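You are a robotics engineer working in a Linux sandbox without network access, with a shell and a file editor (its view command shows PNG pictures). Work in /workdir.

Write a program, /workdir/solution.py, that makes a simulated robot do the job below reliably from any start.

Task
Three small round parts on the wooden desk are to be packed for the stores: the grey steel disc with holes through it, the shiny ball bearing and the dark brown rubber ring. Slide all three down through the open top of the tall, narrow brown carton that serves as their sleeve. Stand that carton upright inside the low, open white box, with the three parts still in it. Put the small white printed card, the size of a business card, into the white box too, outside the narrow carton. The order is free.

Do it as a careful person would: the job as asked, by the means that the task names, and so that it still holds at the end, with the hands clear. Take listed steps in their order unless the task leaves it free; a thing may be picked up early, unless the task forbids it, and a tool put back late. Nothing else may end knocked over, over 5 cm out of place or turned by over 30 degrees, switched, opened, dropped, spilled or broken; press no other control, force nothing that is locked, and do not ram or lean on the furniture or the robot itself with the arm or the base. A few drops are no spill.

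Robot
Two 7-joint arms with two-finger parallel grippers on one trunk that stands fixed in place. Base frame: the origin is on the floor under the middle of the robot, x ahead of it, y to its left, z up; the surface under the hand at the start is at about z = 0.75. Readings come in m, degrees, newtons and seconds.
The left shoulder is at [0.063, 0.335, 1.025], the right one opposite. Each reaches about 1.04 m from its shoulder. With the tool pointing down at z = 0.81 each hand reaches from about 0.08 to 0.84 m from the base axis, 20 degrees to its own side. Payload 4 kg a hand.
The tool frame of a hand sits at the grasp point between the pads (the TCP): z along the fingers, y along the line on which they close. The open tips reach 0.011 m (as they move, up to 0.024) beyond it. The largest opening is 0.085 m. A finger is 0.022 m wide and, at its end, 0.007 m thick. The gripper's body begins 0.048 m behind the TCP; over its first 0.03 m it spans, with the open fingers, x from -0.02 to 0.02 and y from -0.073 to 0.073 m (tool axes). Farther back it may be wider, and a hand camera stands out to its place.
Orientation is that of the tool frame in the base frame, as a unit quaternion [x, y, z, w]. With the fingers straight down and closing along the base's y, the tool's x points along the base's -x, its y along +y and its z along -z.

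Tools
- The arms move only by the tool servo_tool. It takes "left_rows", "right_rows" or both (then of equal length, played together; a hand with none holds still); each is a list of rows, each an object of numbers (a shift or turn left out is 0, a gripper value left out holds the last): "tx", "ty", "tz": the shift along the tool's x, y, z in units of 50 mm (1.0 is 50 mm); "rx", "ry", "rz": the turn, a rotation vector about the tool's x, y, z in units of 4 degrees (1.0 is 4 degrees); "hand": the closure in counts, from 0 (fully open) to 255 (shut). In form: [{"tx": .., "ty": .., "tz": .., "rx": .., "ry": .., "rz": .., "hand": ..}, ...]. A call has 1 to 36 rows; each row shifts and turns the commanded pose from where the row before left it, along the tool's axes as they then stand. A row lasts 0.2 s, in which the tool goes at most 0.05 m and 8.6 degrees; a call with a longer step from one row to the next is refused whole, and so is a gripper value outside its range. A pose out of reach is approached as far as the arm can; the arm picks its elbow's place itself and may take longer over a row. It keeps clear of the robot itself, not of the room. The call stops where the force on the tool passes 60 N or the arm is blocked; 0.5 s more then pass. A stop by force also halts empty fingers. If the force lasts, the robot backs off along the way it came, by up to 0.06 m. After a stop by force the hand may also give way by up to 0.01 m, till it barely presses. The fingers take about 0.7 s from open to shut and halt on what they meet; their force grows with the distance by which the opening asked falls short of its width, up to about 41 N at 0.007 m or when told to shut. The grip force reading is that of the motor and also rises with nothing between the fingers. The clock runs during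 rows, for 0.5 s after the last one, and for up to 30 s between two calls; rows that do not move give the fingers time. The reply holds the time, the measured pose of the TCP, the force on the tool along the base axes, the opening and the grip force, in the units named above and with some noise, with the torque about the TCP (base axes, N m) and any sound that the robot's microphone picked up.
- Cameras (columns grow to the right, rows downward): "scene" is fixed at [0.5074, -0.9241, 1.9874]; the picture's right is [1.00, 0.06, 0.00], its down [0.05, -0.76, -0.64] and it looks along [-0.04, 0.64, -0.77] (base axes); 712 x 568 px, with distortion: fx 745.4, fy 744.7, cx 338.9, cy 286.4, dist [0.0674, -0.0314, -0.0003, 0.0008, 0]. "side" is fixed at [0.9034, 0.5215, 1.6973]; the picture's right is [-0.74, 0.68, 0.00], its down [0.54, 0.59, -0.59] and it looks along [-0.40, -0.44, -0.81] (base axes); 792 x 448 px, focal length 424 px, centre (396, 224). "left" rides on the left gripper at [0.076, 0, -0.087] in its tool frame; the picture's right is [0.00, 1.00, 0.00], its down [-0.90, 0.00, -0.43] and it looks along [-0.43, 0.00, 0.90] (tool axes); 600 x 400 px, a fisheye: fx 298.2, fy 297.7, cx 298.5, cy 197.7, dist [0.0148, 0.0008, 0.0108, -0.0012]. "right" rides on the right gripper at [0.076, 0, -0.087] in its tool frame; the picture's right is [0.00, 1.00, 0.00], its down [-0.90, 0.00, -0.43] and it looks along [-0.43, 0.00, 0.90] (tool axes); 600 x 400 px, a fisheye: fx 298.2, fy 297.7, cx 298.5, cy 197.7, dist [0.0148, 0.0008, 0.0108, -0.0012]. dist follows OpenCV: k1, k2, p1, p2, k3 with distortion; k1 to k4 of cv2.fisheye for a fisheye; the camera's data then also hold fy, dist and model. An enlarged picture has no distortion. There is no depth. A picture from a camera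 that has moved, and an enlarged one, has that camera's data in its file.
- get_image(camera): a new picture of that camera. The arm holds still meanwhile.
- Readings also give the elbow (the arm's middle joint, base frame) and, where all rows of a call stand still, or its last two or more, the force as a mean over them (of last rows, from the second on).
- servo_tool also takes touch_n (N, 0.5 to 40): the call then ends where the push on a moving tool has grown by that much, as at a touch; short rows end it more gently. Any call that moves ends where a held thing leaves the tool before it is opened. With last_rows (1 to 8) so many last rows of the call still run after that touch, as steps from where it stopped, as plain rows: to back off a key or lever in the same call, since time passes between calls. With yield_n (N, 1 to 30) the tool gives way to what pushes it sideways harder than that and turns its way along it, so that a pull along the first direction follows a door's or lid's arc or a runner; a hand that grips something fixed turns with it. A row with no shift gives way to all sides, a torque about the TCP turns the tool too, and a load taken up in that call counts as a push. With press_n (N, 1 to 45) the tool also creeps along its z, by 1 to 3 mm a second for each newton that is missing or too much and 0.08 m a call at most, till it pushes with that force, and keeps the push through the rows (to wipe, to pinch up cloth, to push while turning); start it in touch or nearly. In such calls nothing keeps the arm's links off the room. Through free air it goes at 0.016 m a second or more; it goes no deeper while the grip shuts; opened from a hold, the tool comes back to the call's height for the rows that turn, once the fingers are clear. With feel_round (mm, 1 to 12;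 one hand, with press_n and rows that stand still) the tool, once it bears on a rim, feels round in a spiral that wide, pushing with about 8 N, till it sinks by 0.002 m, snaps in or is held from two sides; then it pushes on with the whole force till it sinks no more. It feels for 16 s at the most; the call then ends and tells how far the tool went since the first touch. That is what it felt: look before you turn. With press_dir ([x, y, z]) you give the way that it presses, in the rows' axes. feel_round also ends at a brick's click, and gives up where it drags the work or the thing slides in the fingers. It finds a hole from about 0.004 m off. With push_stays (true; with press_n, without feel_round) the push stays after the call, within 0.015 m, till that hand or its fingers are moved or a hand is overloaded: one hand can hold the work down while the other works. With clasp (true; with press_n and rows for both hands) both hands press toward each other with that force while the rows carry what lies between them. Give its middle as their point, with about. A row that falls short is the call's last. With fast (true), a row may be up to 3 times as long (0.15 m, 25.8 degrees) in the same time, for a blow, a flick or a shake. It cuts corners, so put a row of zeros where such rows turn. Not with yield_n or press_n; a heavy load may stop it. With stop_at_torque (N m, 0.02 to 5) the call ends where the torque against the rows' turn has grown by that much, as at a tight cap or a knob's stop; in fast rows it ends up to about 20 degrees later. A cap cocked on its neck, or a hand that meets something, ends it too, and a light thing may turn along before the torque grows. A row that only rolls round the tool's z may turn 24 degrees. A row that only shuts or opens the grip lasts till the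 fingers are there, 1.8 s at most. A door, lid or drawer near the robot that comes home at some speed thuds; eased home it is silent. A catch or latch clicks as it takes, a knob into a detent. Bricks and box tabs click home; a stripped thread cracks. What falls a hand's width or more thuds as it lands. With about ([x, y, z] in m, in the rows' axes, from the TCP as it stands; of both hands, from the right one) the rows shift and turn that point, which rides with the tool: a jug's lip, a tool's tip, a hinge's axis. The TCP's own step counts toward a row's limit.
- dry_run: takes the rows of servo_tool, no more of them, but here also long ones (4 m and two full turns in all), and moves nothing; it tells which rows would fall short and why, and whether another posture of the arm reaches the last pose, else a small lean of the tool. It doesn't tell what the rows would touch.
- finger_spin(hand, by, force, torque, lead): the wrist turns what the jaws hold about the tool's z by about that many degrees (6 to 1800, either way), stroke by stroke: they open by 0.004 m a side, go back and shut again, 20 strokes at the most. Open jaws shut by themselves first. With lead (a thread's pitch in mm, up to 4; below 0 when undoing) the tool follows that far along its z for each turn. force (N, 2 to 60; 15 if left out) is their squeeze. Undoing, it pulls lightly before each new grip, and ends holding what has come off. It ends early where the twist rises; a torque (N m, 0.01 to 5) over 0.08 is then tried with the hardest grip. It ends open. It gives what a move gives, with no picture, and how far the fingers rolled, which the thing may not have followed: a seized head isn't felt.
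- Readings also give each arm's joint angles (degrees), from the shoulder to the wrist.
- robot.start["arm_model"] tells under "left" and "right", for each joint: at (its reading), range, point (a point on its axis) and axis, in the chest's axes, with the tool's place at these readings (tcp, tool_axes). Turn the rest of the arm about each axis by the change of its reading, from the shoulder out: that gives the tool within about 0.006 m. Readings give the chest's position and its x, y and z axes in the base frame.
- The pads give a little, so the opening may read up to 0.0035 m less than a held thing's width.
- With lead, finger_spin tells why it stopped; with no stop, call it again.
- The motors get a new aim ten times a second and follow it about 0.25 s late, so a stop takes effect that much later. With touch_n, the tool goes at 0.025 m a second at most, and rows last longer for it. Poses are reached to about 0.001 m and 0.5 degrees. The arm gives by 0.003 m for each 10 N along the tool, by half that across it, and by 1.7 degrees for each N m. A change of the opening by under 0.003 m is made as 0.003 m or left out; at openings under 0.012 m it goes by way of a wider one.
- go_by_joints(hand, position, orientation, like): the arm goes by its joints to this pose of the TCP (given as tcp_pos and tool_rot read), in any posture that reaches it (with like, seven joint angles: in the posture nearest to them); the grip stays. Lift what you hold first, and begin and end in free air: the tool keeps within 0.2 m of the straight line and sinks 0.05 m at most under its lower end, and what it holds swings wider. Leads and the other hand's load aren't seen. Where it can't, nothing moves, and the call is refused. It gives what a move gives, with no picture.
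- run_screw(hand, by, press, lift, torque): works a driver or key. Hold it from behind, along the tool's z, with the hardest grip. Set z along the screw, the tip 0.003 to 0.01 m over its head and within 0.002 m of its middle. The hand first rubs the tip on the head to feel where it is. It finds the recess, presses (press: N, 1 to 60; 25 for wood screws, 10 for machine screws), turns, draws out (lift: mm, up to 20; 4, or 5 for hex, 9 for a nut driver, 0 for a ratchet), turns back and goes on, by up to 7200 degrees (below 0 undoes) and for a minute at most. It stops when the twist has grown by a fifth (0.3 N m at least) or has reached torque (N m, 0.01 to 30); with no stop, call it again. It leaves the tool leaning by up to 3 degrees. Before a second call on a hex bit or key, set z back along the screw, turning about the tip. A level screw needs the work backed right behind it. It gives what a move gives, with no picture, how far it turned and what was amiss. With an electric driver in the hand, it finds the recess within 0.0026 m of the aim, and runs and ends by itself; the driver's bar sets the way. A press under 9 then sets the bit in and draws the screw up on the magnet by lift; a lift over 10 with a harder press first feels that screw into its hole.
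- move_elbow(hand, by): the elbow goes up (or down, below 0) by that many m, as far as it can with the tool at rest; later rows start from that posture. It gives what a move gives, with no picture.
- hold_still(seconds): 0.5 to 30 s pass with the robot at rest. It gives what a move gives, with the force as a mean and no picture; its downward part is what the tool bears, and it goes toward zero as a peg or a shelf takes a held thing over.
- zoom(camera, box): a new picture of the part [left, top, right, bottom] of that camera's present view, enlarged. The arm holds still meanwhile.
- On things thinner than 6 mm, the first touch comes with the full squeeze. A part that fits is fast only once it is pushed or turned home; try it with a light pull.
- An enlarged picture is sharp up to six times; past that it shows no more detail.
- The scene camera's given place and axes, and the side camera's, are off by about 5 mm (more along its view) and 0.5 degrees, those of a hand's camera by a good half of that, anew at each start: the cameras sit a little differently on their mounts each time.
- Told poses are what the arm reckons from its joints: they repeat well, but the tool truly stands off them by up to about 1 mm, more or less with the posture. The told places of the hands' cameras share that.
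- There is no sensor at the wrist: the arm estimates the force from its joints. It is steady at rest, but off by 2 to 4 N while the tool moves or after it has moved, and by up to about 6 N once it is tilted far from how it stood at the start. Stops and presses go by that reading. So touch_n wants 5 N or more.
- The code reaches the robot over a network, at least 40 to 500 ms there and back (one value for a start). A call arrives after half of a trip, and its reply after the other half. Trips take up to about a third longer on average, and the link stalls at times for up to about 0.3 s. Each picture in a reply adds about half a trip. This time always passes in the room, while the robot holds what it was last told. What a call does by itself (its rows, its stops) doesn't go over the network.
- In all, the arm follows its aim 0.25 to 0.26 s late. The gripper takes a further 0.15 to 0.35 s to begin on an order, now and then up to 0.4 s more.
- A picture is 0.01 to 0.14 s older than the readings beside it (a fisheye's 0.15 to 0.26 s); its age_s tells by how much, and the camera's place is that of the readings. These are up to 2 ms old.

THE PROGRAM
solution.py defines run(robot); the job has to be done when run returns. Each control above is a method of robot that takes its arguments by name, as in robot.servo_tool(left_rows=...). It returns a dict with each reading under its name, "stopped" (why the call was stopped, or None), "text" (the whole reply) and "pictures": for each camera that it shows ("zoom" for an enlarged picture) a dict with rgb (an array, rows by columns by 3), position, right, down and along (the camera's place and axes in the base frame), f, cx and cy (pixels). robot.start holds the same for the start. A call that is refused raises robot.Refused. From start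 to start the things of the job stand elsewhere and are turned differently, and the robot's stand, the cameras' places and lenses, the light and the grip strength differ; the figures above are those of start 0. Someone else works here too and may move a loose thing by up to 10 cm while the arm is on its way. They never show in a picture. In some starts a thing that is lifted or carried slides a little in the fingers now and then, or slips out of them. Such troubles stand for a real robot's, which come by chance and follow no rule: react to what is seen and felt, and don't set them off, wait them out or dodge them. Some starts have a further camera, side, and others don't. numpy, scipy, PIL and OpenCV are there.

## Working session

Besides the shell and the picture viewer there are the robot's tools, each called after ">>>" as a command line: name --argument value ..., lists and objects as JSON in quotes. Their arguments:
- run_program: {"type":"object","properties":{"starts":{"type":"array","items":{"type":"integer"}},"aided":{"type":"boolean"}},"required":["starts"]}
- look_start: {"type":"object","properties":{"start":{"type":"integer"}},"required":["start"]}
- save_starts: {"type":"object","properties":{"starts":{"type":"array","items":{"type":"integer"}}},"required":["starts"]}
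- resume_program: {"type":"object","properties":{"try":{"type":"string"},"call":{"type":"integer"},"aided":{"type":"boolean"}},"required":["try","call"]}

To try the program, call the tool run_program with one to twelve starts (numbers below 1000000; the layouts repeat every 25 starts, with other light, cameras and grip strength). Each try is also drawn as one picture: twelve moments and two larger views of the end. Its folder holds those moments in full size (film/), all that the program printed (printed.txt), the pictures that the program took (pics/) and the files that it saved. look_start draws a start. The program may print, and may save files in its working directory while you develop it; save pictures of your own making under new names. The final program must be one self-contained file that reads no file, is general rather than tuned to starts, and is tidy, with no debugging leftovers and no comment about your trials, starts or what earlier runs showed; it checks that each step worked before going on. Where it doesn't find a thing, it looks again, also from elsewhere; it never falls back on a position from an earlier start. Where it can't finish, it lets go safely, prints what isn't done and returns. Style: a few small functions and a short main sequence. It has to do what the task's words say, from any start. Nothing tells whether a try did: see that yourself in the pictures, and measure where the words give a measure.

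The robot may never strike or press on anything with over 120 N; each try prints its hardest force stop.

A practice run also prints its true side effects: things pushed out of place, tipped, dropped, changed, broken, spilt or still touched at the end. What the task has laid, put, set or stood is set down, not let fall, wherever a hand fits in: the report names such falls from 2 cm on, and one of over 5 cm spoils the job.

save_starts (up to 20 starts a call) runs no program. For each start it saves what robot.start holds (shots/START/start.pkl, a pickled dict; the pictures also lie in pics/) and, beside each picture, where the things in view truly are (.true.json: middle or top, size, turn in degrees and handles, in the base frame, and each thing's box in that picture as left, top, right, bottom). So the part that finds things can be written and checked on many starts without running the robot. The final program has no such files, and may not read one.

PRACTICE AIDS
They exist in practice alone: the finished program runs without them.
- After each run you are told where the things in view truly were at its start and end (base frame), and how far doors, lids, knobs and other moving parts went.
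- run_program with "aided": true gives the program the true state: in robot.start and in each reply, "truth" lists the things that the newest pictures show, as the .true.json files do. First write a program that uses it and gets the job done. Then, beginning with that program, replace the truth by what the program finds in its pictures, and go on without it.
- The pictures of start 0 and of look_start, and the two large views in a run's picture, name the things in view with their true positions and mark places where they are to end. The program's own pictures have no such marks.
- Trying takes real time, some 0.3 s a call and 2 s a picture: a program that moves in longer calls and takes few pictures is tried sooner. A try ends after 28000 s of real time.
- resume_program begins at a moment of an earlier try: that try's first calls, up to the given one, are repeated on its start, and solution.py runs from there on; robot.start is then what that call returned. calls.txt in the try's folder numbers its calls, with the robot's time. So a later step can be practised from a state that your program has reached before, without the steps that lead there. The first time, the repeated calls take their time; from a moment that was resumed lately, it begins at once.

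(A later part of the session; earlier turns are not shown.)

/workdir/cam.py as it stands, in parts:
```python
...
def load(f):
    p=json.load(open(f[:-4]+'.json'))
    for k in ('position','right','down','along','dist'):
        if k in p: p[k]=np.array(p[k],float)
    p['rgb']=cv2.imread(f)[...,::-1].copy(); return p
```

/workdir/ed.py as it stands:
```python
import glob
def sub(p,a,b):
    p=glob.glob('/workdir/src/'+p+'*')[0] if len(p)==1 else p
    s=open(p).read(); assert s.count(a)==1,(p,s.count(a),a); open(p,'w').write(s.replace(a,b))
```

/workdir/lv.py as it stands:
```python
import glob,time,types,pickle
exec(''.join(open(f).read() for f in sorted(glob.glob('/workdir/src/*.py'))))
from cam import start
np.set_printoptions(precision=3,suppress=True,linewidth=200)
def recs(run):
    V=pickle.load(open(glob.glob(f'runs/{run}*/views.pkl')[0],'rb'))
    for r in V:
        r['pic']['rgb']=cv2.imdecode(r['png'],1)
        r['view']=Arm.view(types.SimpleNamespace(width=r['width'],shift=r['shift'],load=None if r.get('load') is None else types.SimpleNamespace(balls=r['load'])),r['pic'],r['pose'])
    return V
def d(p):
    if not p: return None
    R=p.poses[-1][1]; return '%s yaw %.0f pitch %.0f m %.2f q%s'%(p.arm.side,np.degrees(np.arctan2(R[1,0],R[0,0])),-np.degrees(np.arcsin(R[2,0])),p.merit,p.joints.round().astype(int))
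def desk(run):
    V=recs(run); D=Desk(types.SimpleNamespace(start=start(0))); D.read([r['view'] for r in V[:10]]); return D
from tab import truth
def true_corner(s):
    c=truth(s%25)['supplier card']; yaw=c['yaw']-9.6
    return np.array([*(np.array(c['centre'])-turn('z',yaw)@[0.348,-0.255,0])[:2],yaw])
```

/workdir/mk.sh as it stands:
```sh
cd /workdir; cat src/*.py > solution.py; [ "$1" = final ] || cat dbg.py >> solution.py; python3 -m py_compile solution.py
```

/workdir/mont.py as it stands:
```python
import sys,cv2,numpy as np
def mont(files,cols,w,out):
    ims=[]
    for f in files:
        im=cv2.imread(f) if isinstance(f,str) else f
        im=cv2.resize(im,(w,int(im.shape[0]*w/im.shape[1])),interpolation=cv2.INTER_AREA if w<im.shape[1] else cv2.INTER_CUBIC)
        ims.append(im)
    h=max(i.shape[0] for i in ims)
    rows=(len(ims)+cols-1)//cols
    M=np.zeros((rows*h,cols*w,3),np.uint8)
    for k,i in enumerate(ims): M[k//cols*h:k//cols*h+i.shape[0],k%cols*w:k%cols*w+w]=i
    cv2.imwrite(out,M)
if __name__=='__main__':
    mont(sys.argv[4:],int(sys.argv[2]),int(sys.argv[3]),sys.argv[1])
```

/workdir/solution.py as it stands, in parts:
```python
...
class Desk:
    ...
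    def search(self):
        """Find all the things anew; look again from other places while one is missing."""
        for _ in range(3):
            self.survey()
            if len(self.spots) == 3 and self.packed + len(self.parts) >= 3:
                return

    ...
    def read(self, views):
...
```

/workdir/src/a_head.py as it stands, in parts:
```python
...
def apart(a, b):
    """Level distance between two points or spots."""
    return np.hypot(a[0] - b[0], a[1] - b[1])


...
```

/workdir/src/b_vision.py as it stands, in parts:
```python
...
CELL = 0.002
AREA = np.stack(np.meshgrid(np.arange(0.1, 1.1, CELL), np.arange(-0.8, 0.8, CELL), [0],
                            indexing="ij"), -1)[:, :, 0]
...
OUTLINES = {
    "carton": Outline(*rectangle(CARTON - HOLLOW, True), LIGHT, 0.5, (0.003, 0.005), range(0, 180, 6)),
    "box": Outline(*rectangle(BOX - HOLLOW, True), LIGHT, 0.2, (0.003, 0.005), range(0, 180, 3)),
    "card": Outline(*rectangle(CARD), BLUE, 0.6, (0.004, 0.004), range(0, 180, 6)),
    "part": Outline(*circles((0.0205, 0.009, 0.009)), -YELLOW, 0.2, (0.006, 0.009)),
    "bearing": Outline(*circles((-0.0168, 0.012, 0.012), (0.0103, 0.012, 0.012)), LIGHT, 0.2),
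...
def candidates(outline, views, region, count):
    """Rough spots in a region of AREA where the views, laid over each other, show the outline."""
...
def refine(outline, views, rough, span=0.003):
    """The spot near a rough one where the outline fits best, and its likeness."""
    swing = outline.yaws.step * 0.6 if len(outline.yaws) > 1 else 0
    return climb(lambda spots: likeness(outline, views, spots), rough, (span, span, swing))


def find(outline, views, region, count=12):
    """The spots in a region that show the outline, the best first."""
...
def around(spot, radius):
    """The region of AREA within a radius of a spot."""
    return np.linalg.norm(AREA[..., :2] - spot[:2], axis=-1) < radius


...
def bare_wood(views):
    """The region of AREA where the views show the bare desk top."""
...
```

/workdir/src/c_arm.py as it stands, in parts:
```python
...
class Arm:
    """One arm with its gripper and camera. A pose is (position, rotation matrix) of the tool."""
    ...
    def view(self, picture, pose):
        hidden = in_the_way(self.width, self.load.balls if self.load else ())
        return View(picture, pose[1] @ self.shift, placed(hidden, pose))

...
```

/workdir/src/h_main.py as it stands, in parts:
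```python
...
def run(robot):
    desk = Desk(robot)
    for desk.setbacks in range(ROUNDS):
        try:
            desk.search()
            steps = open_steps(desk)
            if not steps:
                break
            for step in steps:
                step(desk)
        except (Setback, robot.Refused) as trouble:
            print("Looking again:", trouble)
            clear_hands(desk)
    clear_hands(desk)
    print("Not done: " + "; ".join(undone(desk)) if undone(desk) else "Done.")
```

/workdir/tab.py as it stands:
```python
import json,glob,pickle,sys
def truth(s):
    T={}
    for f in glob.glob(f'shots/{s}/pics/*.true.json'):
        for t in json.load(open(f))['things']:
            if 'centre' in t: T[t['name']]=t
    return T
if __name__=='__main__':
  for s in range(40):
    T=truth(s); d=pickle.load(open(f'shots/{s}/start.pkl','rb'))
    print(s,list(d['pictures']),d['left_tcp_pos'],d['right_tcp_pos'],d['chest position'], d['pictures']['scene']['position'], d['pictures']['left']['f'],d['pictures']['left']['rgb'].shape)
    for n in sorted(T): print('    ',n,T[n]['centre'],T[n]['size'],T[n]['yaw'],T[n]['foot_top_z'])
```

View /workdir/v/a.jpg

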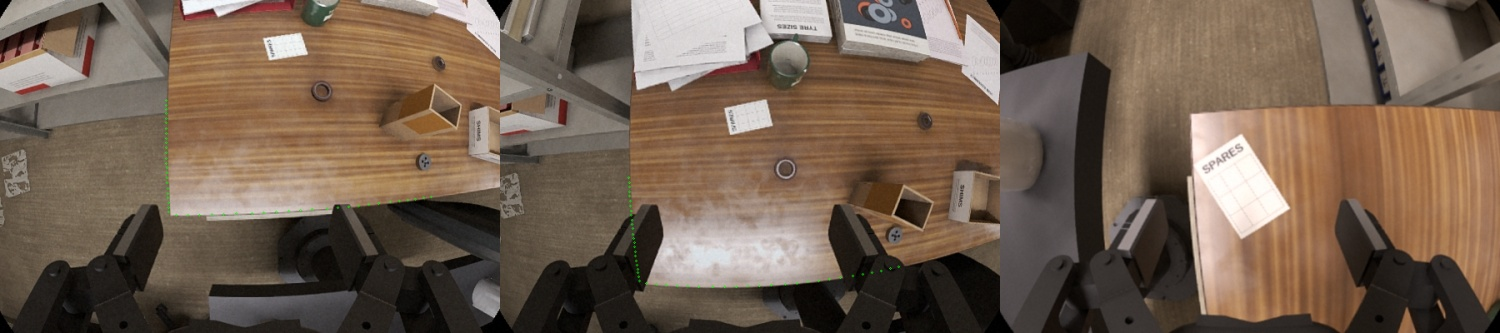

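```bash
cd /workdir && cat > t29.py <<'E'
from lv import *
V=recs('028_start113'); views=[r['view'] for r in V[:10]]; c=true_corner(113); O=OUTLINES['corner']; wood=bare_wood(views)
i=tuple(((c[:2]-AREA[0,0,:2])/CELL).astype(int)); print('corner off wood by',ndimage.distance_transform_cdt(~wood,'taxicab')[i], find(O,views,np.ones_like(wood)))
r=[r for r in recs('028_start120') if r['call']==160][0]; v=r['view']; O=OUTLINES['card']
print(refine(O,[v],np.array([.36,.297,33])),[(np.round(k,3),refine(O,[v],k)[1].round(2)) for k in candidates(O,[v],around(np.array([.404,.329]),.12),4)])
S=pickle.load(open('v/surveys.pkl','rb')); bad=0; O=OUTLINES['corner']; ds=[]
for s,V in S.items():
    views=[]
    for r in V:
        r['pic']['rgb']=cv2.imdecode(r['png'],1); views.append(Arm.view(types.SimpleNamespace(width=r['width'],shift=r['shift'],load=None),r['pic'],r['pose']))
    c=true_corner(s); wood=bare_wood(views); ds.append(ndimage.distance_transform_cdt(~wood,'taxicab')[tuple(((c[:2]-AREA[0,0,:2])/CELL).astype(int))])
    f=find(O,views,ndimage.binary_dilation(wood,iterations=100))
    if not f or apart(f[0],c)>.006 or len(f)>1: print(s,c,f)
print(sorted(map(int,ds)))
E
python3 t29.py
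```

```text
corner off wood by 8 []
(array([ 0.36 ,  0.297, 33.563]), np.float64(0.5063339049234934)) [(array([ 0.352,  0.284, 96.   ]), np.float64(0.24)), (array([ 0.354,  0.248, 96.   ]), np.float64(0.08)), (array([0.338, 0.266, 6.   ]), np.float64(0.08)), (array([0.474, 0.422, 6.   ]), np.float64(0.3))]
50 [ 0.35   0.589 -0.6  ] [array([ 0.353,  0.582, -0.888])]
54 [0.371 0.534 1.4  ] [array([0.375, 0.526, 1.075])]
56 [0.43  0.524 0.4  ] [array([0.434, 0.515, 0.562])]
62 [ 0.366  0.554 -1.6  ] [array([ 0.374,  0.551, -2.306])]
64 [0.44  0.478 1.4  ] [array([0.448, 0.474, 0.375])]
65 [ 0.438  0.494 -2.6  ] [array([ 0.44 ,  0.486, -2.513])]
66 [ 0.412  0.511 -3.6  ] [array([ 0.415,  0.505, -3.85 ])]
67 [0.38 0.49 5.4 ] [array([0.387, 0.488, 4.788])]
68 [ 0.434  0.462 -3.6  ] [array([ 0.441,  0.458, -4.55 ])]
72 [0.431 0.506 1.4  ] [array([0.433, 0.499, 1.412])]
73 [0.386 0.52  1.4  ] [array([0.393, 0.521, 0.513])]
75 [ 0.35   0.589 -0.6  ] [array([ 0.358,  0.588, -0.981])]
76 [0.381 0.556 3.4  ] [array([0.386, 0.549, 3.3  ])]
81 [0.43  0.524 0.4  ] [array([0.433, 0.517, 0.656])]
82 [0.292 0.512 7.4  ] [array([0.301, 0.512, 5.981])]
83 [0.303 0.559 6.4  ] [array([0.311, 0.558, 5.6  ])]
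84 [0.377 0.497 5.4  ] [array([0.382, 0.493, 5.169])]
86 [ 0.478  0.461 -6.6  ] [array([ 0.485,  0.458, -7.375])]
87 [ 0.366  0.554 -1.6  ] [array([ 0.376,  0.55 , -3.131])]
88 [0.34  0.537 2.4  ] [array([0.346, 0.53 , 1.869])]
92 [0.38 0.49 5.4 ] [array([0.386, 0.488, 4.775])]
100 [ 0.35   0.589 -0.6  ] []
101 [0.381 0.556 3.4  ] [array([0.382, 0.548, 3.581])]
102 [ 0.444  0.508 -5.6  ] [array([ 0.443,  0.5  , -6.3  ])]
93 [ 0.434  0.462 -3.6  ] [array([ 0.44 ,  0.467, -4.587])]
94 [0.426 0.516 0.4  ] [array([0.431, 0.511, 0.15 ])]
96 [0.367 0.476 2.4  ] [array([0.374, 0.474, 1.569])]
97 [0.431 0.506 1.4  ] [array([0.433, 0.5  , 1.375]), array([0.436, 0.469, 1.   ])]
98 [0.386 0.52  1.4  ] [array([0.392, 0.518, 0.625])]
[0, 0, 0, 0, 1, 1, 1, 2, 2, 2, 2, 3, 3, 3, 4, 4, 4, 4, 4, 4, 4, 4, 4, 4, 5, 5, 5, 5, 5, 5, 5, 5, 5, 5, 5, 6, 6, 6, 6, 6, 6, 6, 7, 7, 7, 7, 8, 8, 8, 9, 13]
```

```bash
cd /workdir && python3 - <<'E'
from ed import sub
sub('d','ndimage.binary_dilation(wood, iterations=25))','ndimage.binary_dilation(wood, iterations=25), 40)')
E
for d in runs/02[01]_*; do echo "$d: $(cat $d/printed.txt | sed 's/Looking again: //' | cut -c1-70 | uniq -c | tr -s ' ' | tr '\n' ';')"; done; ls runs/022_start76; for d in runs/01[2-9]_* runs/02[3-8]_*; do n=$(grep -c "> lay_card" $d/log.txt 2>/dev/null); m=$(grep -c "card is not in the" $d/log.txt 2>/dev/null); [ "${m:-0}" != 0 ] && echo "$d lays $n lost $m"; done; grep -h -B1 "> lay_card" runs/02[3-8]_*/log.txt | grep -c lay_card; grep "TRUTH supplier card.*right tool\|SETBACK the card is not in" runs/019_start76/log.txt | cut -c1-140 | head -20
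```

```text
runs/020_start75:  1 end 23 0.0008 30.2;
runs/020_start76:  1 move 1 the card is not in the left hand; 1 end 1 0.0 27.9;
runs/020_start77:  1 the card is not where it was expected; 1 move 11 the card is not in the left hand; 1 end 11 0.0 28.8;
runs/020_start82:  1 move 14 the card is not in the left hand; 1 end 14 0.0 17.6;
runs/021_start76:  1 hold 0.0386 33.9; 1 move 9 the part is not in the left hand; 1 end 9 0.0285 0.0; 1 hold 0.0008 26.7; 1 move 4 the card is not in the left hand; 1 end 4 0.0 27.3;
runs/021_start77:  1 hold 0.0371 30.9; 1 move 18 the part is not in the left hand; 1 end 18 0.0263 0.1; 1 hold 0.0007 29.4; 1 move 14 the card is not in the left hand; 1 end 14 0.0 29.8;
runs/021_start82:  1 hold 0.0374 19.7; 1 end 23 0.0367 22.0; 1 hold 0.0007 15.6; 1 end 59 0.0007 15.3;
calls.txt
film
film.png
log.txt
pics
printed.txt
solution.py
views.pkl
runs/015_start64 lays 2 lost 1
runs/019_start76 lays 4 lost 5
runs/019_start79 lays 2 lost 1
runs/024_start104 lays 2 lost 1
runs/024_start98 lays 2 lost 1
runs/026_start111 lays 2 lost 1
runs/028_start121 lays 2 lost 1
58
[178 346s]       TRUTH supplier card [0.561, 0.422, 0.75] yaw 30.0 tilt 0  in right tool [-6.7 -2.1 28.1]
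[179 348s]       TRUTH supplier card [0.556, 0.422, 0.75] yaw 30.0 tilt 0  in right tool [-10.3  -1.4  35.5]
[255 515s]       TRUTH supplier card [0.576, 0.2, 0.955] yaw 25.0 tilt 55  in right tool [-8.5 -0.1 31.7]
[256 517s] SETBACK the card is not in the right hand
[394 798s] SETBACK the card is not in the left hand
[488 982s]       TRUTH supplier card [0.626, 0.2, 0.903] yaw -140.0 tilt 125  in right tool [-8.   0.  32.1]
[489 985s] SETBACK the card is not in the right hand
[696 1373s]       TRUTH supplier card [0.574, 0.201, 0.931] yaw -156.0 tilt 125  in right tool [-9.8  0.2 30.9]
[697 1376s] SETBACK the card is not in the right hand
[748 1468s]       TRUTH supplier card [0.617, 0.175, 0.75] yaw -115.0 tilt 180  in right tool [-17.7   1.1  23.1]
[817 1596s]       TRUTH supplier card [0.556, 0.334, 0.75] yaw -133.0 tilt 180  in right tool [-12.9   2.8  24.1]
[894 1771s] SETBACK the card is not in the right hand
```

```bash
cd /workdir && bash mk.sh final && python3 - <<'E'
import ast,re,collections
s=open('solution.py').read(); t=ast.parse(s)
words=collections.Counter(re.findall(r'\w+',s))
names=[n.name for n in ast.walk(t) if isinstance(n,(ast.FunctionDef,ast.ClassDef))]+[n.id for n in ast.walk(t) if isinstance(n,ast.Name) and isinstance(n.ctx,ast.Store)]+[n.attr for n in ast.walk(t) if isinstance(n,ast.Attribute) and isinstance(n.ctx,ast.Store)]
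print('once only:',[n for n in set(names) if words[n]<2])
for f in ast.walk(t):
    if isinstance(f,ast.FunctionDef):
        used={n.id for n in ast.walk(f) if isinstance(n,ast.Name) and isinstance(n.ctx,ast.Load)}
        un=[a.arg for a in f.args.args if a.arg not in used]+[n.id for n in ast.walk(f) if isinstance(n,ast.Name) and isinstance(n.ctx,ast.Store) and n.id not in used and n.id!='_']
        if un: print(f.name,un)
print('longest',sorted([(f.end_lineno-f.lineno+1,f.name) for f in ast.walk(t) if isinstance(f,ast.FunctionDef)])[-4:], 'width',max(map(len,s.splitlines())), 'lines',len(s.splitlines()))
print([l.strip() for l in s.splitlines() if re.search(r'truth|open\(|pickle|print\(|trial|debug|imwrite',l)])
E
cat > t30.py <<'E'
from lv import *
import os
for dd in sorted(glob.glob('runs/02[48]_*')):
    run=os.path.basename(dd); s=int(run.split('start')[1]); t=time.time()
    try: D=desk(run); print(s,((D.corner-true_corner(s))*[1000,1000,1]).round(),len(D.spots),len(D.parts),'%.0fs'%(time.time()-t),end='; ')
    except Setback as e: print(s,e)
E
python3 t30.py
```

```text
once only: ['run']
longest [(22, 'candidates'), (22, 'postures'), (23, 'plan'), (25, 'plan_slide')] width 111 lines 1235
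['print("Looking again:", trouble)', 'print("Not done: " + "; ".join(undone(desk)) if undone(desk) else "Done.")']
100 [ 4. -8. -0.] 3 3 11s; 101 [ 1. -8.  0.] 3 3 11s; 102 [-1. -7. -1.] 3 3 11s; 103 [ 2.  1. -1.] 3 3 11s; 104 [ 2. -5. -0.] 3 3 11s; 93 [ 7.  4. -1.] 3 3 11s; 94 [ 5. -5. -0.] 3 3 11s; 95 [ 2. -1. -1.] 3 3 11s; 96 [ 7. -3. -1.] 3 3 11s; 97 [ 2. -7. -0.] 3 3 11s; 98 [ 6. -2. -1.] 3 3 11s; 99 [ 4. -3. -1.] 3 3 11s; 113 [ 2. -1. -0.] 3 3 11s; 114 [ 5. -2. -0.] 3 3 11s; 115 [ 4. -6. -0.] 3 3 11s; 116 [ 7. -3. -1.] 3 3 11s; 117 [ 5.  0. -1.] 3 3 11s; 118 [ 8.  1. -1.] 3 3 11s; 119 [ 4. -3. -0.] 3 3 11s; 120 [ 4.  1. -1.] 3 3 12s; 121 [ 2. -6. -0.] 3 3 12s; 122 [ 6. -4. -1.] 3 3 11s; 123 [ 5. -3. -1.] 3 3 11s; 124 [ 5. -1. -1.] 3 3 11s; 
```

>>> run_program --starts '[1000,1001,1002,1003,1004,1005,1006,1007,1008,1009,1010,1011]'

```text
start 1000: the program ran to its end; ended at 550 s after 278 calls; force stops 0; side effects: none; picture: runs/029_start1000/film.png
truly, at the start (base frame, m): threading die middle [0.407, 0.264, 0.757], turned -137.0 degrees; narrow carton middle [0.61, 0.223, 0.835], turned -179.0 degrees; ball bearing middle [0.589, -0.038, 0.756], turned -138.0 degrees; oil seal middle [0.465, 0.139, 0.754], turned -143.0 degrees; small white box top [0.611, -0.322, 0.754], turned -116.0 degrees; supplier card middle [0.695, 0.33, 0.75], turned 9.0 degrees; small white box middle [0.611, -0.322, 0.785], turned -116.0 degrees
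truly, at the end (base frame, m): threading die middle [0.574, -0.319, 0.794], turned 114.0 degrees; narrow carton middle [0.581, -0.308, 0.839], turned 156.0 degrees; ball bearing middle [0.594, -0.302, 0.778], turned 93.0 degrees; oil seal middle [0.58, -0.31, 0.787], turned -96.0 degrees; small white box top [0.611, -0.322, 0.754], turned -116.0 degrees; supplier card middle [0.637, -0.346, 0.754], turned -26.0 degrees; small white box middle [0.611, -0.322, 0.785], turned -116.0 degrees
truly, parts that move: desk chair seat turns from -170 (shut) to 170 (open) degrees: -0 at the start, -0 to -0 on the way, -0 at the end; far pedestal top drawer slides from 0 (shut) to 400 (open) mm: 20 at the start, 20 to 20 on the way, 20 at the end
Done.

start 1001: the program ran to its end; ended at 1047 s after 514 calls; force stops 0; side effects: none; picture: runs/029_start1001/film.png
truly, at the start (base frame, m): threading die middle [0.586, 0.064, 0.757], turned -35.0 degrees; narrow carton middle [0.723, 0.124, 0.835], turned 148.0 degrees; ball bearing middle [0.542, -0.017, 0.756], turned -112.0 degrees; oil seal middle [0.765, 0.044, 0.754], turned 172.0 degrees; small white box top [0.694, -0.107, 0.754], turned -122.0 degrees; supplier card middle [0.744, 0.322, 0.75], turned 13.0 degrees; small white box middle [0.694, -0.107, 0.785], turned -122.0 degrees
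truly, at the end (base frame, m): threading die middle [0.672, -0.079, 0.776], turned -36.0 degrees; narrow carton middle [0.666, -0.089, 0.839], turned 149.0 degrees; ball bearing middle [0.66, -0.099, 0.764], turned -7.0 degrees; oil seal middle [0.683, -0.088, 0.811], turned 62.0 degrees; small white box top [0.694, -0.107, 0.754], turned -122.0 degrees; supplier card middle [0.721, -0.122, 0.754], turned 53.0 degrees; small white box middle [0.694, -0.107, 0.785], turned -122.0 degrees
truly, parts that move: desk chair seat turns from -170 (shut) to 170 (open) degrees: -0 at the start, -0 to -0 on the way, -0 at the end; far pedestal top drawer slides from 0 (shut) to 400 (open) mm: 20 at the start, 20 to 20 on the way, 20 at the end
Looking again: the card is not in the right hand
Looking again: the card is not in the right hand
Done.

start 1002: the program ran to its end; ended at 586 s after 272 calls; force stops 0; side effects: none; picture: runs/029_start1002/film.png
truly, at the start (base frame, m): threading die middle [0.57, 0.042, 0.757], turned 99.0 degrees; narrow carton middle [0.494, 0.173, 0.835], turned 85.0 degrees; ball bearing middle [0.48, 0.091, 0.756], turned -72.0 degrees; oil seal middle [0.637, -0.227, 0.754], turned -62.0 degrees; small white box top [0.494, -0.193, 0.754], turned 32.0 degrees; supplier card middle [0.765, 0.22, 0.75], turned 4.0 degrees; small white box middle [0.494, -0.193, 0.785], turned 32.0 degrees
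truly, at the end (base frame, m): threading die middle [0.468, -0.153, 0.776], turned -148.0 degrees; narrow carton middle [0.474, -0.166, 0.839], turned 123.0 degrees; ball bearing middle [0.465, -0.17, 0.788], turned -148.0 degrees; oil seal middle [0.474, -0.18, 0.78], turned 177.0 degrees; small white box top [0.494, -0.193, 0.754], turned 32.0 degrees; supplier card middle [0.506, -0.224, 0.754], turned -58.0 degrees; small white box middle [0.494, -0.193, 0.785], turned 32.0 degrees
truly, parts that move: far pedestal top drawer slides from 0 (shut) to 400 (open) mm: 20 at the start, 20 to 20 on the way, 20 at the end; desk chair seat turns from -170 (shut) to 170 (open) degrees: -0 at the start, -0 to -0 on the way, -0 at the end
Done.

start 1003: the program ran to its end; ended at 653 s after 345 calls; force stops 0; side effects: none; picture: runs/029_start1003/film.png
truly, at the start (base frame, m): threading die middle [0.816, 0.118, 0.757], turned -179.0 degrees; narrow carton middle [0.753, 0.078, 0.835], turned -160.0 degrees; ball bearing middle [0.665, -0.024, 0.756], turned 18.0 degrees; oil seal middle [0.775, 0.203, 0.754], turned -172.0 degrees; small white box top [0.674, -0.212, 0.754], turned -103.0 degrees; supplier card middle [0.782, 0.286, 0.75], turned 14.0 degrees; small white box middle [0.674, -0.212, 0.785], turned -103.0 degrees
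truly, at the end (base frame, m): threading die middle [0.646, -0.207, 0.809], turned 48.0 degrees; narrow carton middle [0.641, -0.203, 0.839], turned 167.0 degrees; ball bearing middle [0.627, -0.198, 0.777], turned -103.0 degrees; oil seal middle [0.65, -0.2, 0.779], turned 50.0 degrees; small white box top [0.674, -0.212, 0.754], turned -103.0 degrees; supplier card middle [0.707, -0.226, 0.754], turned -14.0 degrees; small white box middle [0.674, -0.212, 0.785], turned -103.0 degrees
truly, parts that move: far pedestal top drawer slides from 0 (shut) to 400 (open) mm: 20 at the start, 20 to 20 on the way, 20 at the end; desk chair seat turns from -170 (shut) to 170 (open) degrees: -0 at the start, -0 to -0 on the way, -0 at the end
Looking again: a part is not where it was expected
Done.

start 1004: the program ran to its end; ended at 799 s after 397 calls; force stops 0; side effects: none; picture: runs/029_start1004/film.png
truly, at the start (base frame, m): threading die middle [0.644, 0.199, 0.757], turned -35.0 degrees; narrow carton middle [0.662, -0.068, 0.835], turned 176.0 degrees; ball bearing middle [0.432, 0.079, 0.756], turned 1.0 degrees; oil seal middle [0.497, -0.111, 0.754], turned -70.0 degrees; small white box top [0.632, -0.331, 0.754], turned 105.0 degrees; supplier card middle [0.725, 0.288, 0.75], turned 11.0 degrees; small white box middle [0.632, -0.331, 0.785], turned 105.0 degrees
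truly, at the end (base frame, m): threading die middle [0.596, -0.34, 0.786], turned -87.0 degrees; narrow carton middle [0.599, -0.337, 0.839], turned -165.0 degrees; ball bearing middle [0.596, -0.341, 0.806], turned -47.0 degrees; oil seal middle [0.602, -0.335, 0.777], turned 31.0 degrees; small white box top [0.632, -0.331, 0.754], turned 105.0 degrees; supplier card middle [0.663, -0.314, 0.754], turned 16.0 degrees; small white box middle [0.632, -0.331, 0.785], turned 105.0 degrees
truly, parts that move: desk chair seat turns from -170 (shut) to 170 (open) degrees: -0 at the start, -0 to -0 on the way, -0 at the end; far pedestal top drawer slides from 0 (shut) to 400 (open) mm: 20 at the start, 20 to 20 on the way, 20 at the end
Looking again: the card is not in the left hand
Done.

start 1005: the program ran to its end; ended at 842 s after 459 calls; force stops 0; side effects: none; picture: runs/029_start1005/film.png
truly, at the start (base frame, m): threading die middle [0.611, -0.206, 0.757], turned -133.0 degrees; narrow carton middle [0.718, -0.035, 0.835], turned -25.0 degrees; ball bearing middle [0.801, -0.1, 0.756], turned -159.0 degrees; oil seal middle [0.615, -0.065, 0.754], turned -75.0 degrees; small white box top [0.598, -0.346, 0.754], turned 154.0 degrees; supplier card middle [0.79, 0.09, 0.75], turned 5.0 degrees; small white box middle [0.598, -0.346, 0.785], turned 154.0 degrees
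truly, at the end (base frame, m): threading die middle [0.592, -0.383, 0.776], turned -22.0 degrees; narrow carton middle [0.587, -0.367, 0.839], turned 64.0 degrees; ball bearing middle [0.581, -0.375, 0.818], turned -157.0 degrees; oil seal middle [0.59, -0.363, 0.78], turned -142.0 degrees; small white box top [0.598, -0.346, 0.754], turned 154.0 degrees; supplier card middle [0.611, -0.311, 0.754], turned 65.0 degrees; small white box middle [0.598, -0.346, 0.785], turned 154.0 degrees
truly, parts that move: far pedestal top drawer slides from 0 (shut) to 400 (open) mm: 20 at the start, 20 to 20 on the way, 20 at the end; desk chair seat turns from -170 (shut) to 170 (open) degrees: -0 at the start, -0 to -0 on the way, -0 at the end
Looking again: the card is not in the right hand
Done.

start 1006: the program ran to its end; ended at 601 s after 314 calls; force stops 0; side effects: none; picture: runs/029_start1006/film.png
truly, at the start (base frame, m): threading die middle [0.674, -0.001, 0.757], turned 174.0 degrees; narrow carton middle [0.476, 0.035, 0.835], turned 61.0 degrees; ball bearing middle [0.784, -0.104, 0.756], turned 102.0 degrees; oil seal middle [0.553, -0.046, 0.754], turned 160.0 degrees; small white box top [0.565, -0.233, 0.754], turned 161.0 degrees; supplier card middle [0.78, 0.271, 0.75], turned 10.0 degrees; small white box middle [0.565, -0.233, 0.785], turned 161.0 degrees
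truly, at the end (base frame, m): threading die middle [0.563, -0.258, 0.776], turned -16.0 degrees; narrow carton middle [0.554, -0.264, 0.839], turned 70.0 degrees; ball bearing middle [0.542, -0.266, 0.777], turned -21.0 degrees; oil seal middle [0.543, -0.266, 0.812], turned 95.0 degrees; small white box top [0.565, -0.233, 0.754], turned 161.0 degrees; supplier card middle [0.575, -0.194, 0.754], turned 77.0 degrees; small white box middle [0.565, -0.233, 0.785], turned 161.0 degrees
truly, parts that move: far pedestal top drawer slides from 0 (shut) to 400 (open) mm: 20 at the start, 20 to 20 on the way, 20 at the end; desk chair seat turns from -170 (shut) to 170 (open) degrees: -0 at the start, -0 to -0 on the way, -0 at the end; far pedestal middle drawer slides from 0 (shut) to 400 (open) mm: 0 at the start, 0 to 0 on the way, 0 at the end
Looking again: the card is not in the right hand
Done.

start 1007: the program ran to its end; ended at 556 s after 279 calls; force stops 0; side effects: none; picture: runs/029_start1007/film.png
truly, at the start (base frame, m): threading die middle [0.432, -0.003, 0.757], turned 96.0 degrees; narrow carton middle [0.704, -0.058, 0.835], turned -83.0 degrees; ball bearing middle [0.511, 0.133, 0.756], turned -21.0 degrees; oil seal middle [0.673, -0.175, 0.754], turned -21.0 degrees; small white box top [0.493, -0.172, 0.754], turned 176.0 degrees; supplier card middle [0.67, 0.304, 0.75], turned 17.0 degrees; small white box middle [0.493, -0.172, 0.785], turned 176.0 degrees
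truly, at the end (base frame, m): threading die middle [0.483, -0.21, 0.811], turned -19.0 degrees; narrow carton middle [0.495, -0.205, 0.839], turned -94.0 degrees; ball bearing middle [0.494, -0.196, 0.778], turned -5.0 degrees; oil seal middle [0.51, -0.206, 0.78], turned -23.0 degrees; small white box top [0.493, -0.172, 0.754], turned 176.0 degrees; supplier card middle [0.491, -0.134, 0.754], turned 86.0 degrees; small white box middle [0.493, -0.172, 0.785], turned 176.0 degrees
truly, parts that move: far pedestal top drawer slides from 0 (shut) to 400 (open) mm: 20 at the start, 20 to 20 on the way, 20 at the end; desk chair seat turns from -170 (shut) to 170 (open) degrees: -0 at the start, -0 to -0 on the way, -0 at the end
Done.

start 1008: the program ran to its end; ended at 607 s after 276 calls; force stops 0; side effects: none; picture: runs/029_start1008/film.png
truly, at the start (base frame, m): threading die middle [0.611, 0.264, 0.757], turned 140.0 degrees; narrow carton middle [0.395, 0.179, 0.835], turned 72.0 degrees; ball bearing middle [0.401, 0.039, 0.756], turned 135.0 degrees; oil seal middle [0.627, 0.143, 0.754], turned 106.0 degrees; small white box top [0.573, -0.053, 0.754], turned -40.0 degrees; supplier card middle [0.677, 0.344, 0.75], turned 16.0 degrees; small white box middle [0.573, -0.053, 0.785], turned -40.0 degrees
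truly, at the end (base frame, m): threading die middle [0.565, -0.073, 0.776], turned 140.0 degrees; narrow carton middle [0.55, -0.077, 0.839], turned 50.0 degrees; ball bearing middle [0.554, -0.068, 0.825], turned -51.0 degrees; oil seal middle [0.554, -0.08, 0.81], turned 154.0 degrees; small white box top [0.573, -0.053, 0.754], turned -40.0 degrees; supplier card middle [0.587, -0.022, 0.754], turned 49.0 degrees; small white box middle [0.573, -0.053, 0.785], turned -40.0 degrees
truly, parts that move: far pedestal top drawer slides from 0 (shut) to 400 (open) mm: 20 at the start, 20 to 20 on the way, 20 at the end; desk chair seat turns from -170 (shut) to 170 (open) degrees: -0 at the start, -0 to -0 on the way, -0 at the end
Done.

start 1009: the program ran to its end; ended at 664 s after 301 calls; force stops 0; side effects: none; picture: runs/029_start1009/film.png
truly, at the start (base frame, m): threading die middle [0.756, 0.03, 0.757], turned -125.0 degrees; narrow carton middle [0.677, -0.114, 0.835], turned -90.0 degrees; ball bearing middle [0.77, -0.103, 0.756], turned -56.0 degrees; oil seal middle [0.651, 0.194, 0.754], turned 169.0 degrees; small white box top [0.537, -0.135, 0.754], turned -162.0 degrees; supplier card middle [0.747, 0.276, 0.75], turned 15.0 degrees; small white box middle [0.537, -0.135, 0.785], turned -162.0 degrees
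truly, at the end (base frame, m): threading die middle [0.548, -0.165, 0.779], turned 125.0 degrees; narrow carton middle [0.547, -0.167, 0.839], turned 108.0 degrees; ball bearing middle [0.549, -0.182, 0.801], turned 18.0 degrees; oil seal middle [0.548, -0.166, 0.762], turned 152.0 degrees; small white box top [0.537, -0.135, 0.754], turned -162.0 degrees; supplier card middle [0.52, -0.099, 0.754], turned 107.0 degrees; small white box middle [0.537, -0.135, 0.785], turned -162.0 degrees
truly, parts that move: far pedestal top drawer slides from 0 (shut) to 400 (open) mm: 20 at the start, 20 to 20 on the way, 20 at the end; desk chair seat turns from -170 (shut) to 170 (open) degrees: -0 at the start, -0 to -0 on the way, -0 at the end
Done.

start 1010: the program ran to its end; ended at 1072 s after 590 calls; force stops 0; side effects: washer box was pushed out of place; picture: runs/029_start1010/film.png
truly, at the start (base frame, m): threading die middle [0.452, -0.075, 0.757], turned -11.0 degrees; narrow carton middle [0.538, -0.038, 0.835], turned -147.0 degrees; ball bearing middle [0.484, -0.202, 0.756], turned -50.0 degrees; oil seal middle [0.764, 0.001, 0.754], turned 138.0 degrees; small white box top [0.77, -0.171, 0.754], turned -151.0 degrees; supplier card middle [0.754, 0.213, 0.75], turned 9.0 degrees; small white box middle [0.77, -0.171, 0.785], turned -151.0 degrees
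truly, at the end (base frame, m): threading die middle [0.785, -0.204, 0.799], turned -13.0 degrees; narrow carton middle [0.796, -0.199, 0.839], turned 118.0 degrees; ball bearing middle [0.805, -0.194, 0.776], turned 156.0 degrees; oil seal middle [0.787, -0.204, 0.775], turned -34.0 degrees; small white box top [0.815, -0.227, 0.754], turned -151.0 degrees; supplier card middle [0.824, -0.263, 0.754], turned 115.0 degrees; small white box middle [0.815, -0.227, 0.785], turned -151.0 degrees; parts catalogue middle [1.038, -0.111, 0.791], turned -94.0 degrees; sketch pad middle [1.039, -0.328, 0.753], turned -92.0 degrees
truly, parts that move: far pedestal top drawer slides from 0 (shut) to 400 (open) mm: 20 at the start, 20 to 20 on the way, 20 at the end; desk chair seat turns from -170 (shut) to 170 (open) degrees: -0 at the start, -0 to -0 on the way, -0 at the end
Looking again: the card is not in the left hand
Looking again: the card is not in the right hand
Done.

start 1011: the program ran to its end; ended at 509 s after 262 calls; force stops 0; side effects: none; picture: runs/029_start1011/film.png
truly, at the start (base frame, m): threading die middle [0.478, 0.031, 0.757], turned 156.0 degrees; narrow carton middle [0.492, -0.102, 0.835], turned 93.0 degrees; ball bearing middle [0.623, 0.105, 0.756], turned -33.0 degrees; oil seal middle [0.588, 0.015, 0.754], turned -12.0 degrees; small white box top [0.578, -0.253, 0.754], turned 121.0 degrees; supplier card middle [0.794, 0.168, 0.75], turned 3.0 degrees; small white box middle [0.578, -0.253, 0.785], turned 121.0 degrees
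truly, at the end (base frame, m): threading die middle [0.558, -0.269, 0.8], turned 6.0 degrees; narrow carton middle [0.549, -0.27, 0.839], turned 31.0 degrees; ball bearing middle [0.549, -0.271, 0.764], turned -2.0 degrees; oil seal middle [0.552, -0.275, 0.784], turned 11.0 degrees; small white box top [0.578, -0.253, 0.754], turned 121.0 degrees; supplier card middle [0.606, -0.226, 0.754], turned 31.0 degrees; small white box middle [0.578, -0.253, 0.785], turned 121.0 degrees
truly, parts that move: far pedestal top drawer slides from 0 (shut) to 400 (open) mm: 20 at the start, 20 to 20 on the way, 20 at the end; far pedestal middle drawer slides from 0 (shut) to 400 (open) mm: 0 at the start, 0 to 0 on the way, 0 at the end; desk chair seat turns from -170 (shut) to 170 (open) degrees: -0 at the start, -0 to -0 on the way, -0 at the end
Done.
```

View /workdir/runs/029_start1010/film.png

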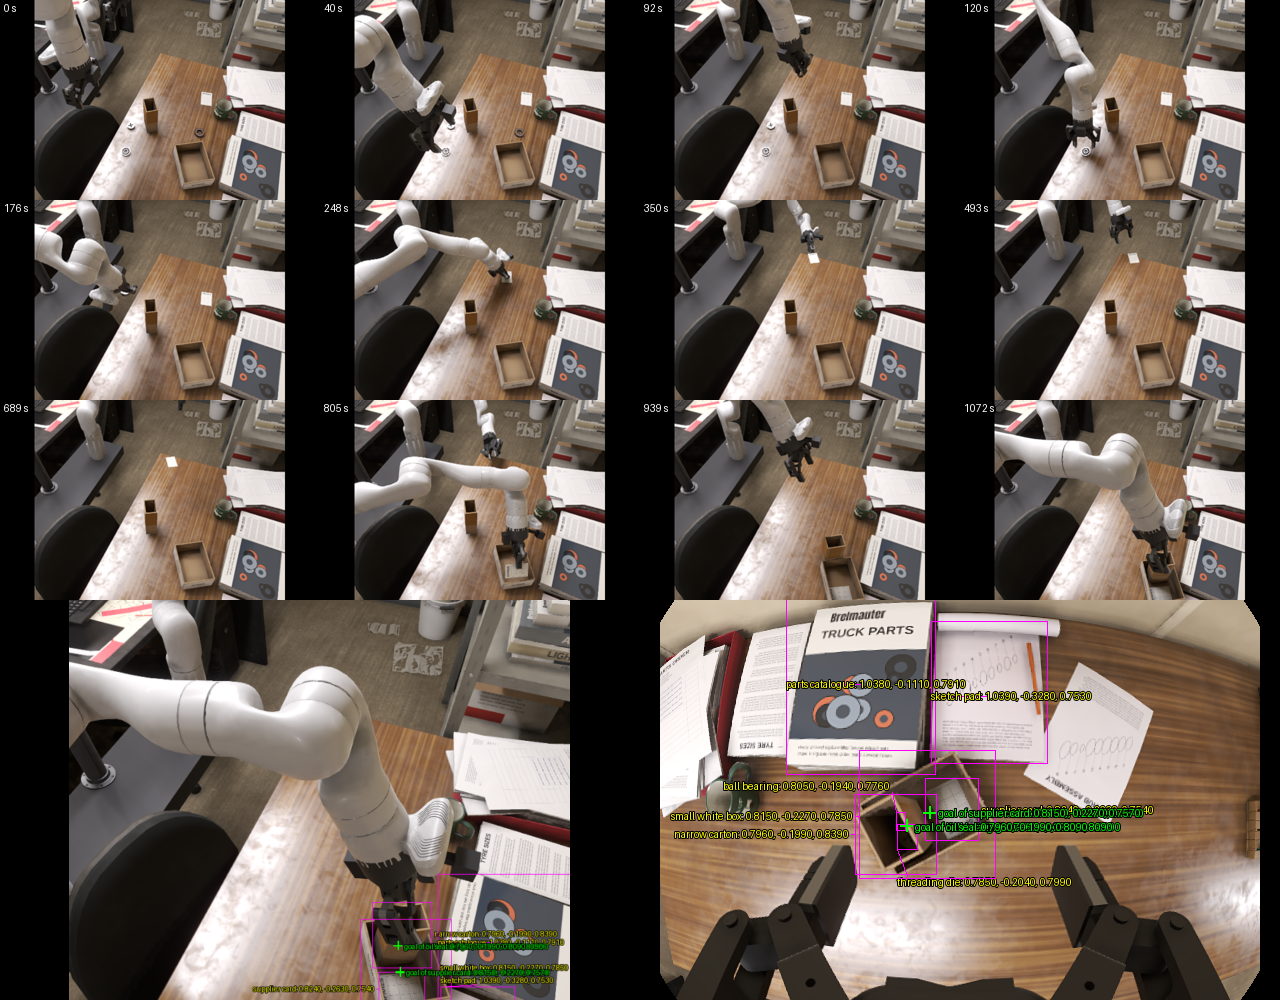

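```bash
cd /workdir && cp solution.py final_v1.py && ls runs/029_start1010 && ls runs/029_start1010/pics | wc -l && sed -n '300,304p' runs/029_start1010/calls.txt | cut -c1-200; ls runs/029_start1010/pics | tail -4; cat $(ls runs/029_start1010/pics/*.json | tail -1) | head -c 600
```

```text
calls.txt
film
film.png
pics
printed.txt
solution.py
212
300 565.6 s servo_tool
301 567.2 s servo_tool
302 567.2 s get_image
303 568.8 s servo_tool
304 569.6 s servo_tool
638_right.json
638_right.png
643_right.json
643_right.png
{"position": [0.8372, -0.2697, 1.0896], "right": [-0.0029, -1.0, 0.0007], "down": [-0.999, 0.0029, -0.0435], "along": [0.0435, -0.0009, -0.999], "f": 298.2, "cx": 298.5, "cy": 197.7, "fy": 297.7, "dist": [0.0148, 0.0008, 0.0108, -0.0012], "model": "fisheye", "age_s": 0.222}
```

```bash
cd /workdir && grep -n get_image runs/029_start1010/calls.txt | awk '{n++} $2>800 && $2<1010{printf "%d:%s ", n, $2}'; echo; python3 - <<'E'
import glob,cv2,json
from mont import mont
F=sorted(f for f in glob.glob('runs/029_start1010/pics/*.png') if '/000_' not in f); T=[float(l.split()[1]) for l in open('runs/029_start1010/calls.txt') if 'get_image' in l]
print(len(F),len(T)); IM=[]
for f,t in zip(F[-len(T):],T):
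    if 810<t<900: im=cv2.imread(f); cv2.putText(im,'%.0f s'%t,(40,30),0,.9,(0,255,0),2); IM.append(im); print(f,t,json.load(open(f[:-3]+'json'))['position'])
mont(IM[:4],2,600,'v/a.jpg')
E
```

```text
63:803.6 64:828.6 65:840.2 66:856.9 67:867.8 68:878.1 69:881.8 70:884.5 71:888.3 72:892.1 73:900.9 74:904.7 75:907.3 76:911.1 77:914.9 78:930.6 79:934.3 80:937.1 81:940.9 82:943.3 83:953.6 84:956.0 85:958.8 86:962.5 87:964.9 88:978.4 89:987.7 90:1002.3 
102 102
runs/029_start1010/pics/480_right.png 828.6 [0.7935, -0.2137, 1.0888]
runs/029_start1010/pics/486_right.png 840.2 [0.5303, -0.0269, 1.1193]
runs/029_start1010/pics/497_right.png 856.9 [0.6287, -0.0873, 1.1156]
runs/029_start1010/pics/503_right.png 867.8 [0.771, -0.1298, 1.1231]
runs/029_start1010/pics/509_left.png 878.1 [0.4201, 0.3963, 1.2303]
runs/029_start1010/pics/512_left.png 881.8 [0.5808, 0.3164, 1.2304]
runs/029_start1010/pics/515_left.png 884.5 [0.74, 0.1364, 1.2302]
runs/029_start1010/pics/518_left.png 888.3 [0.5801, 0.0568, 1.2302]
runs/029_start1010/pics/522_left.png 892.1 [0.4204, 0.117, 1.2306]
```

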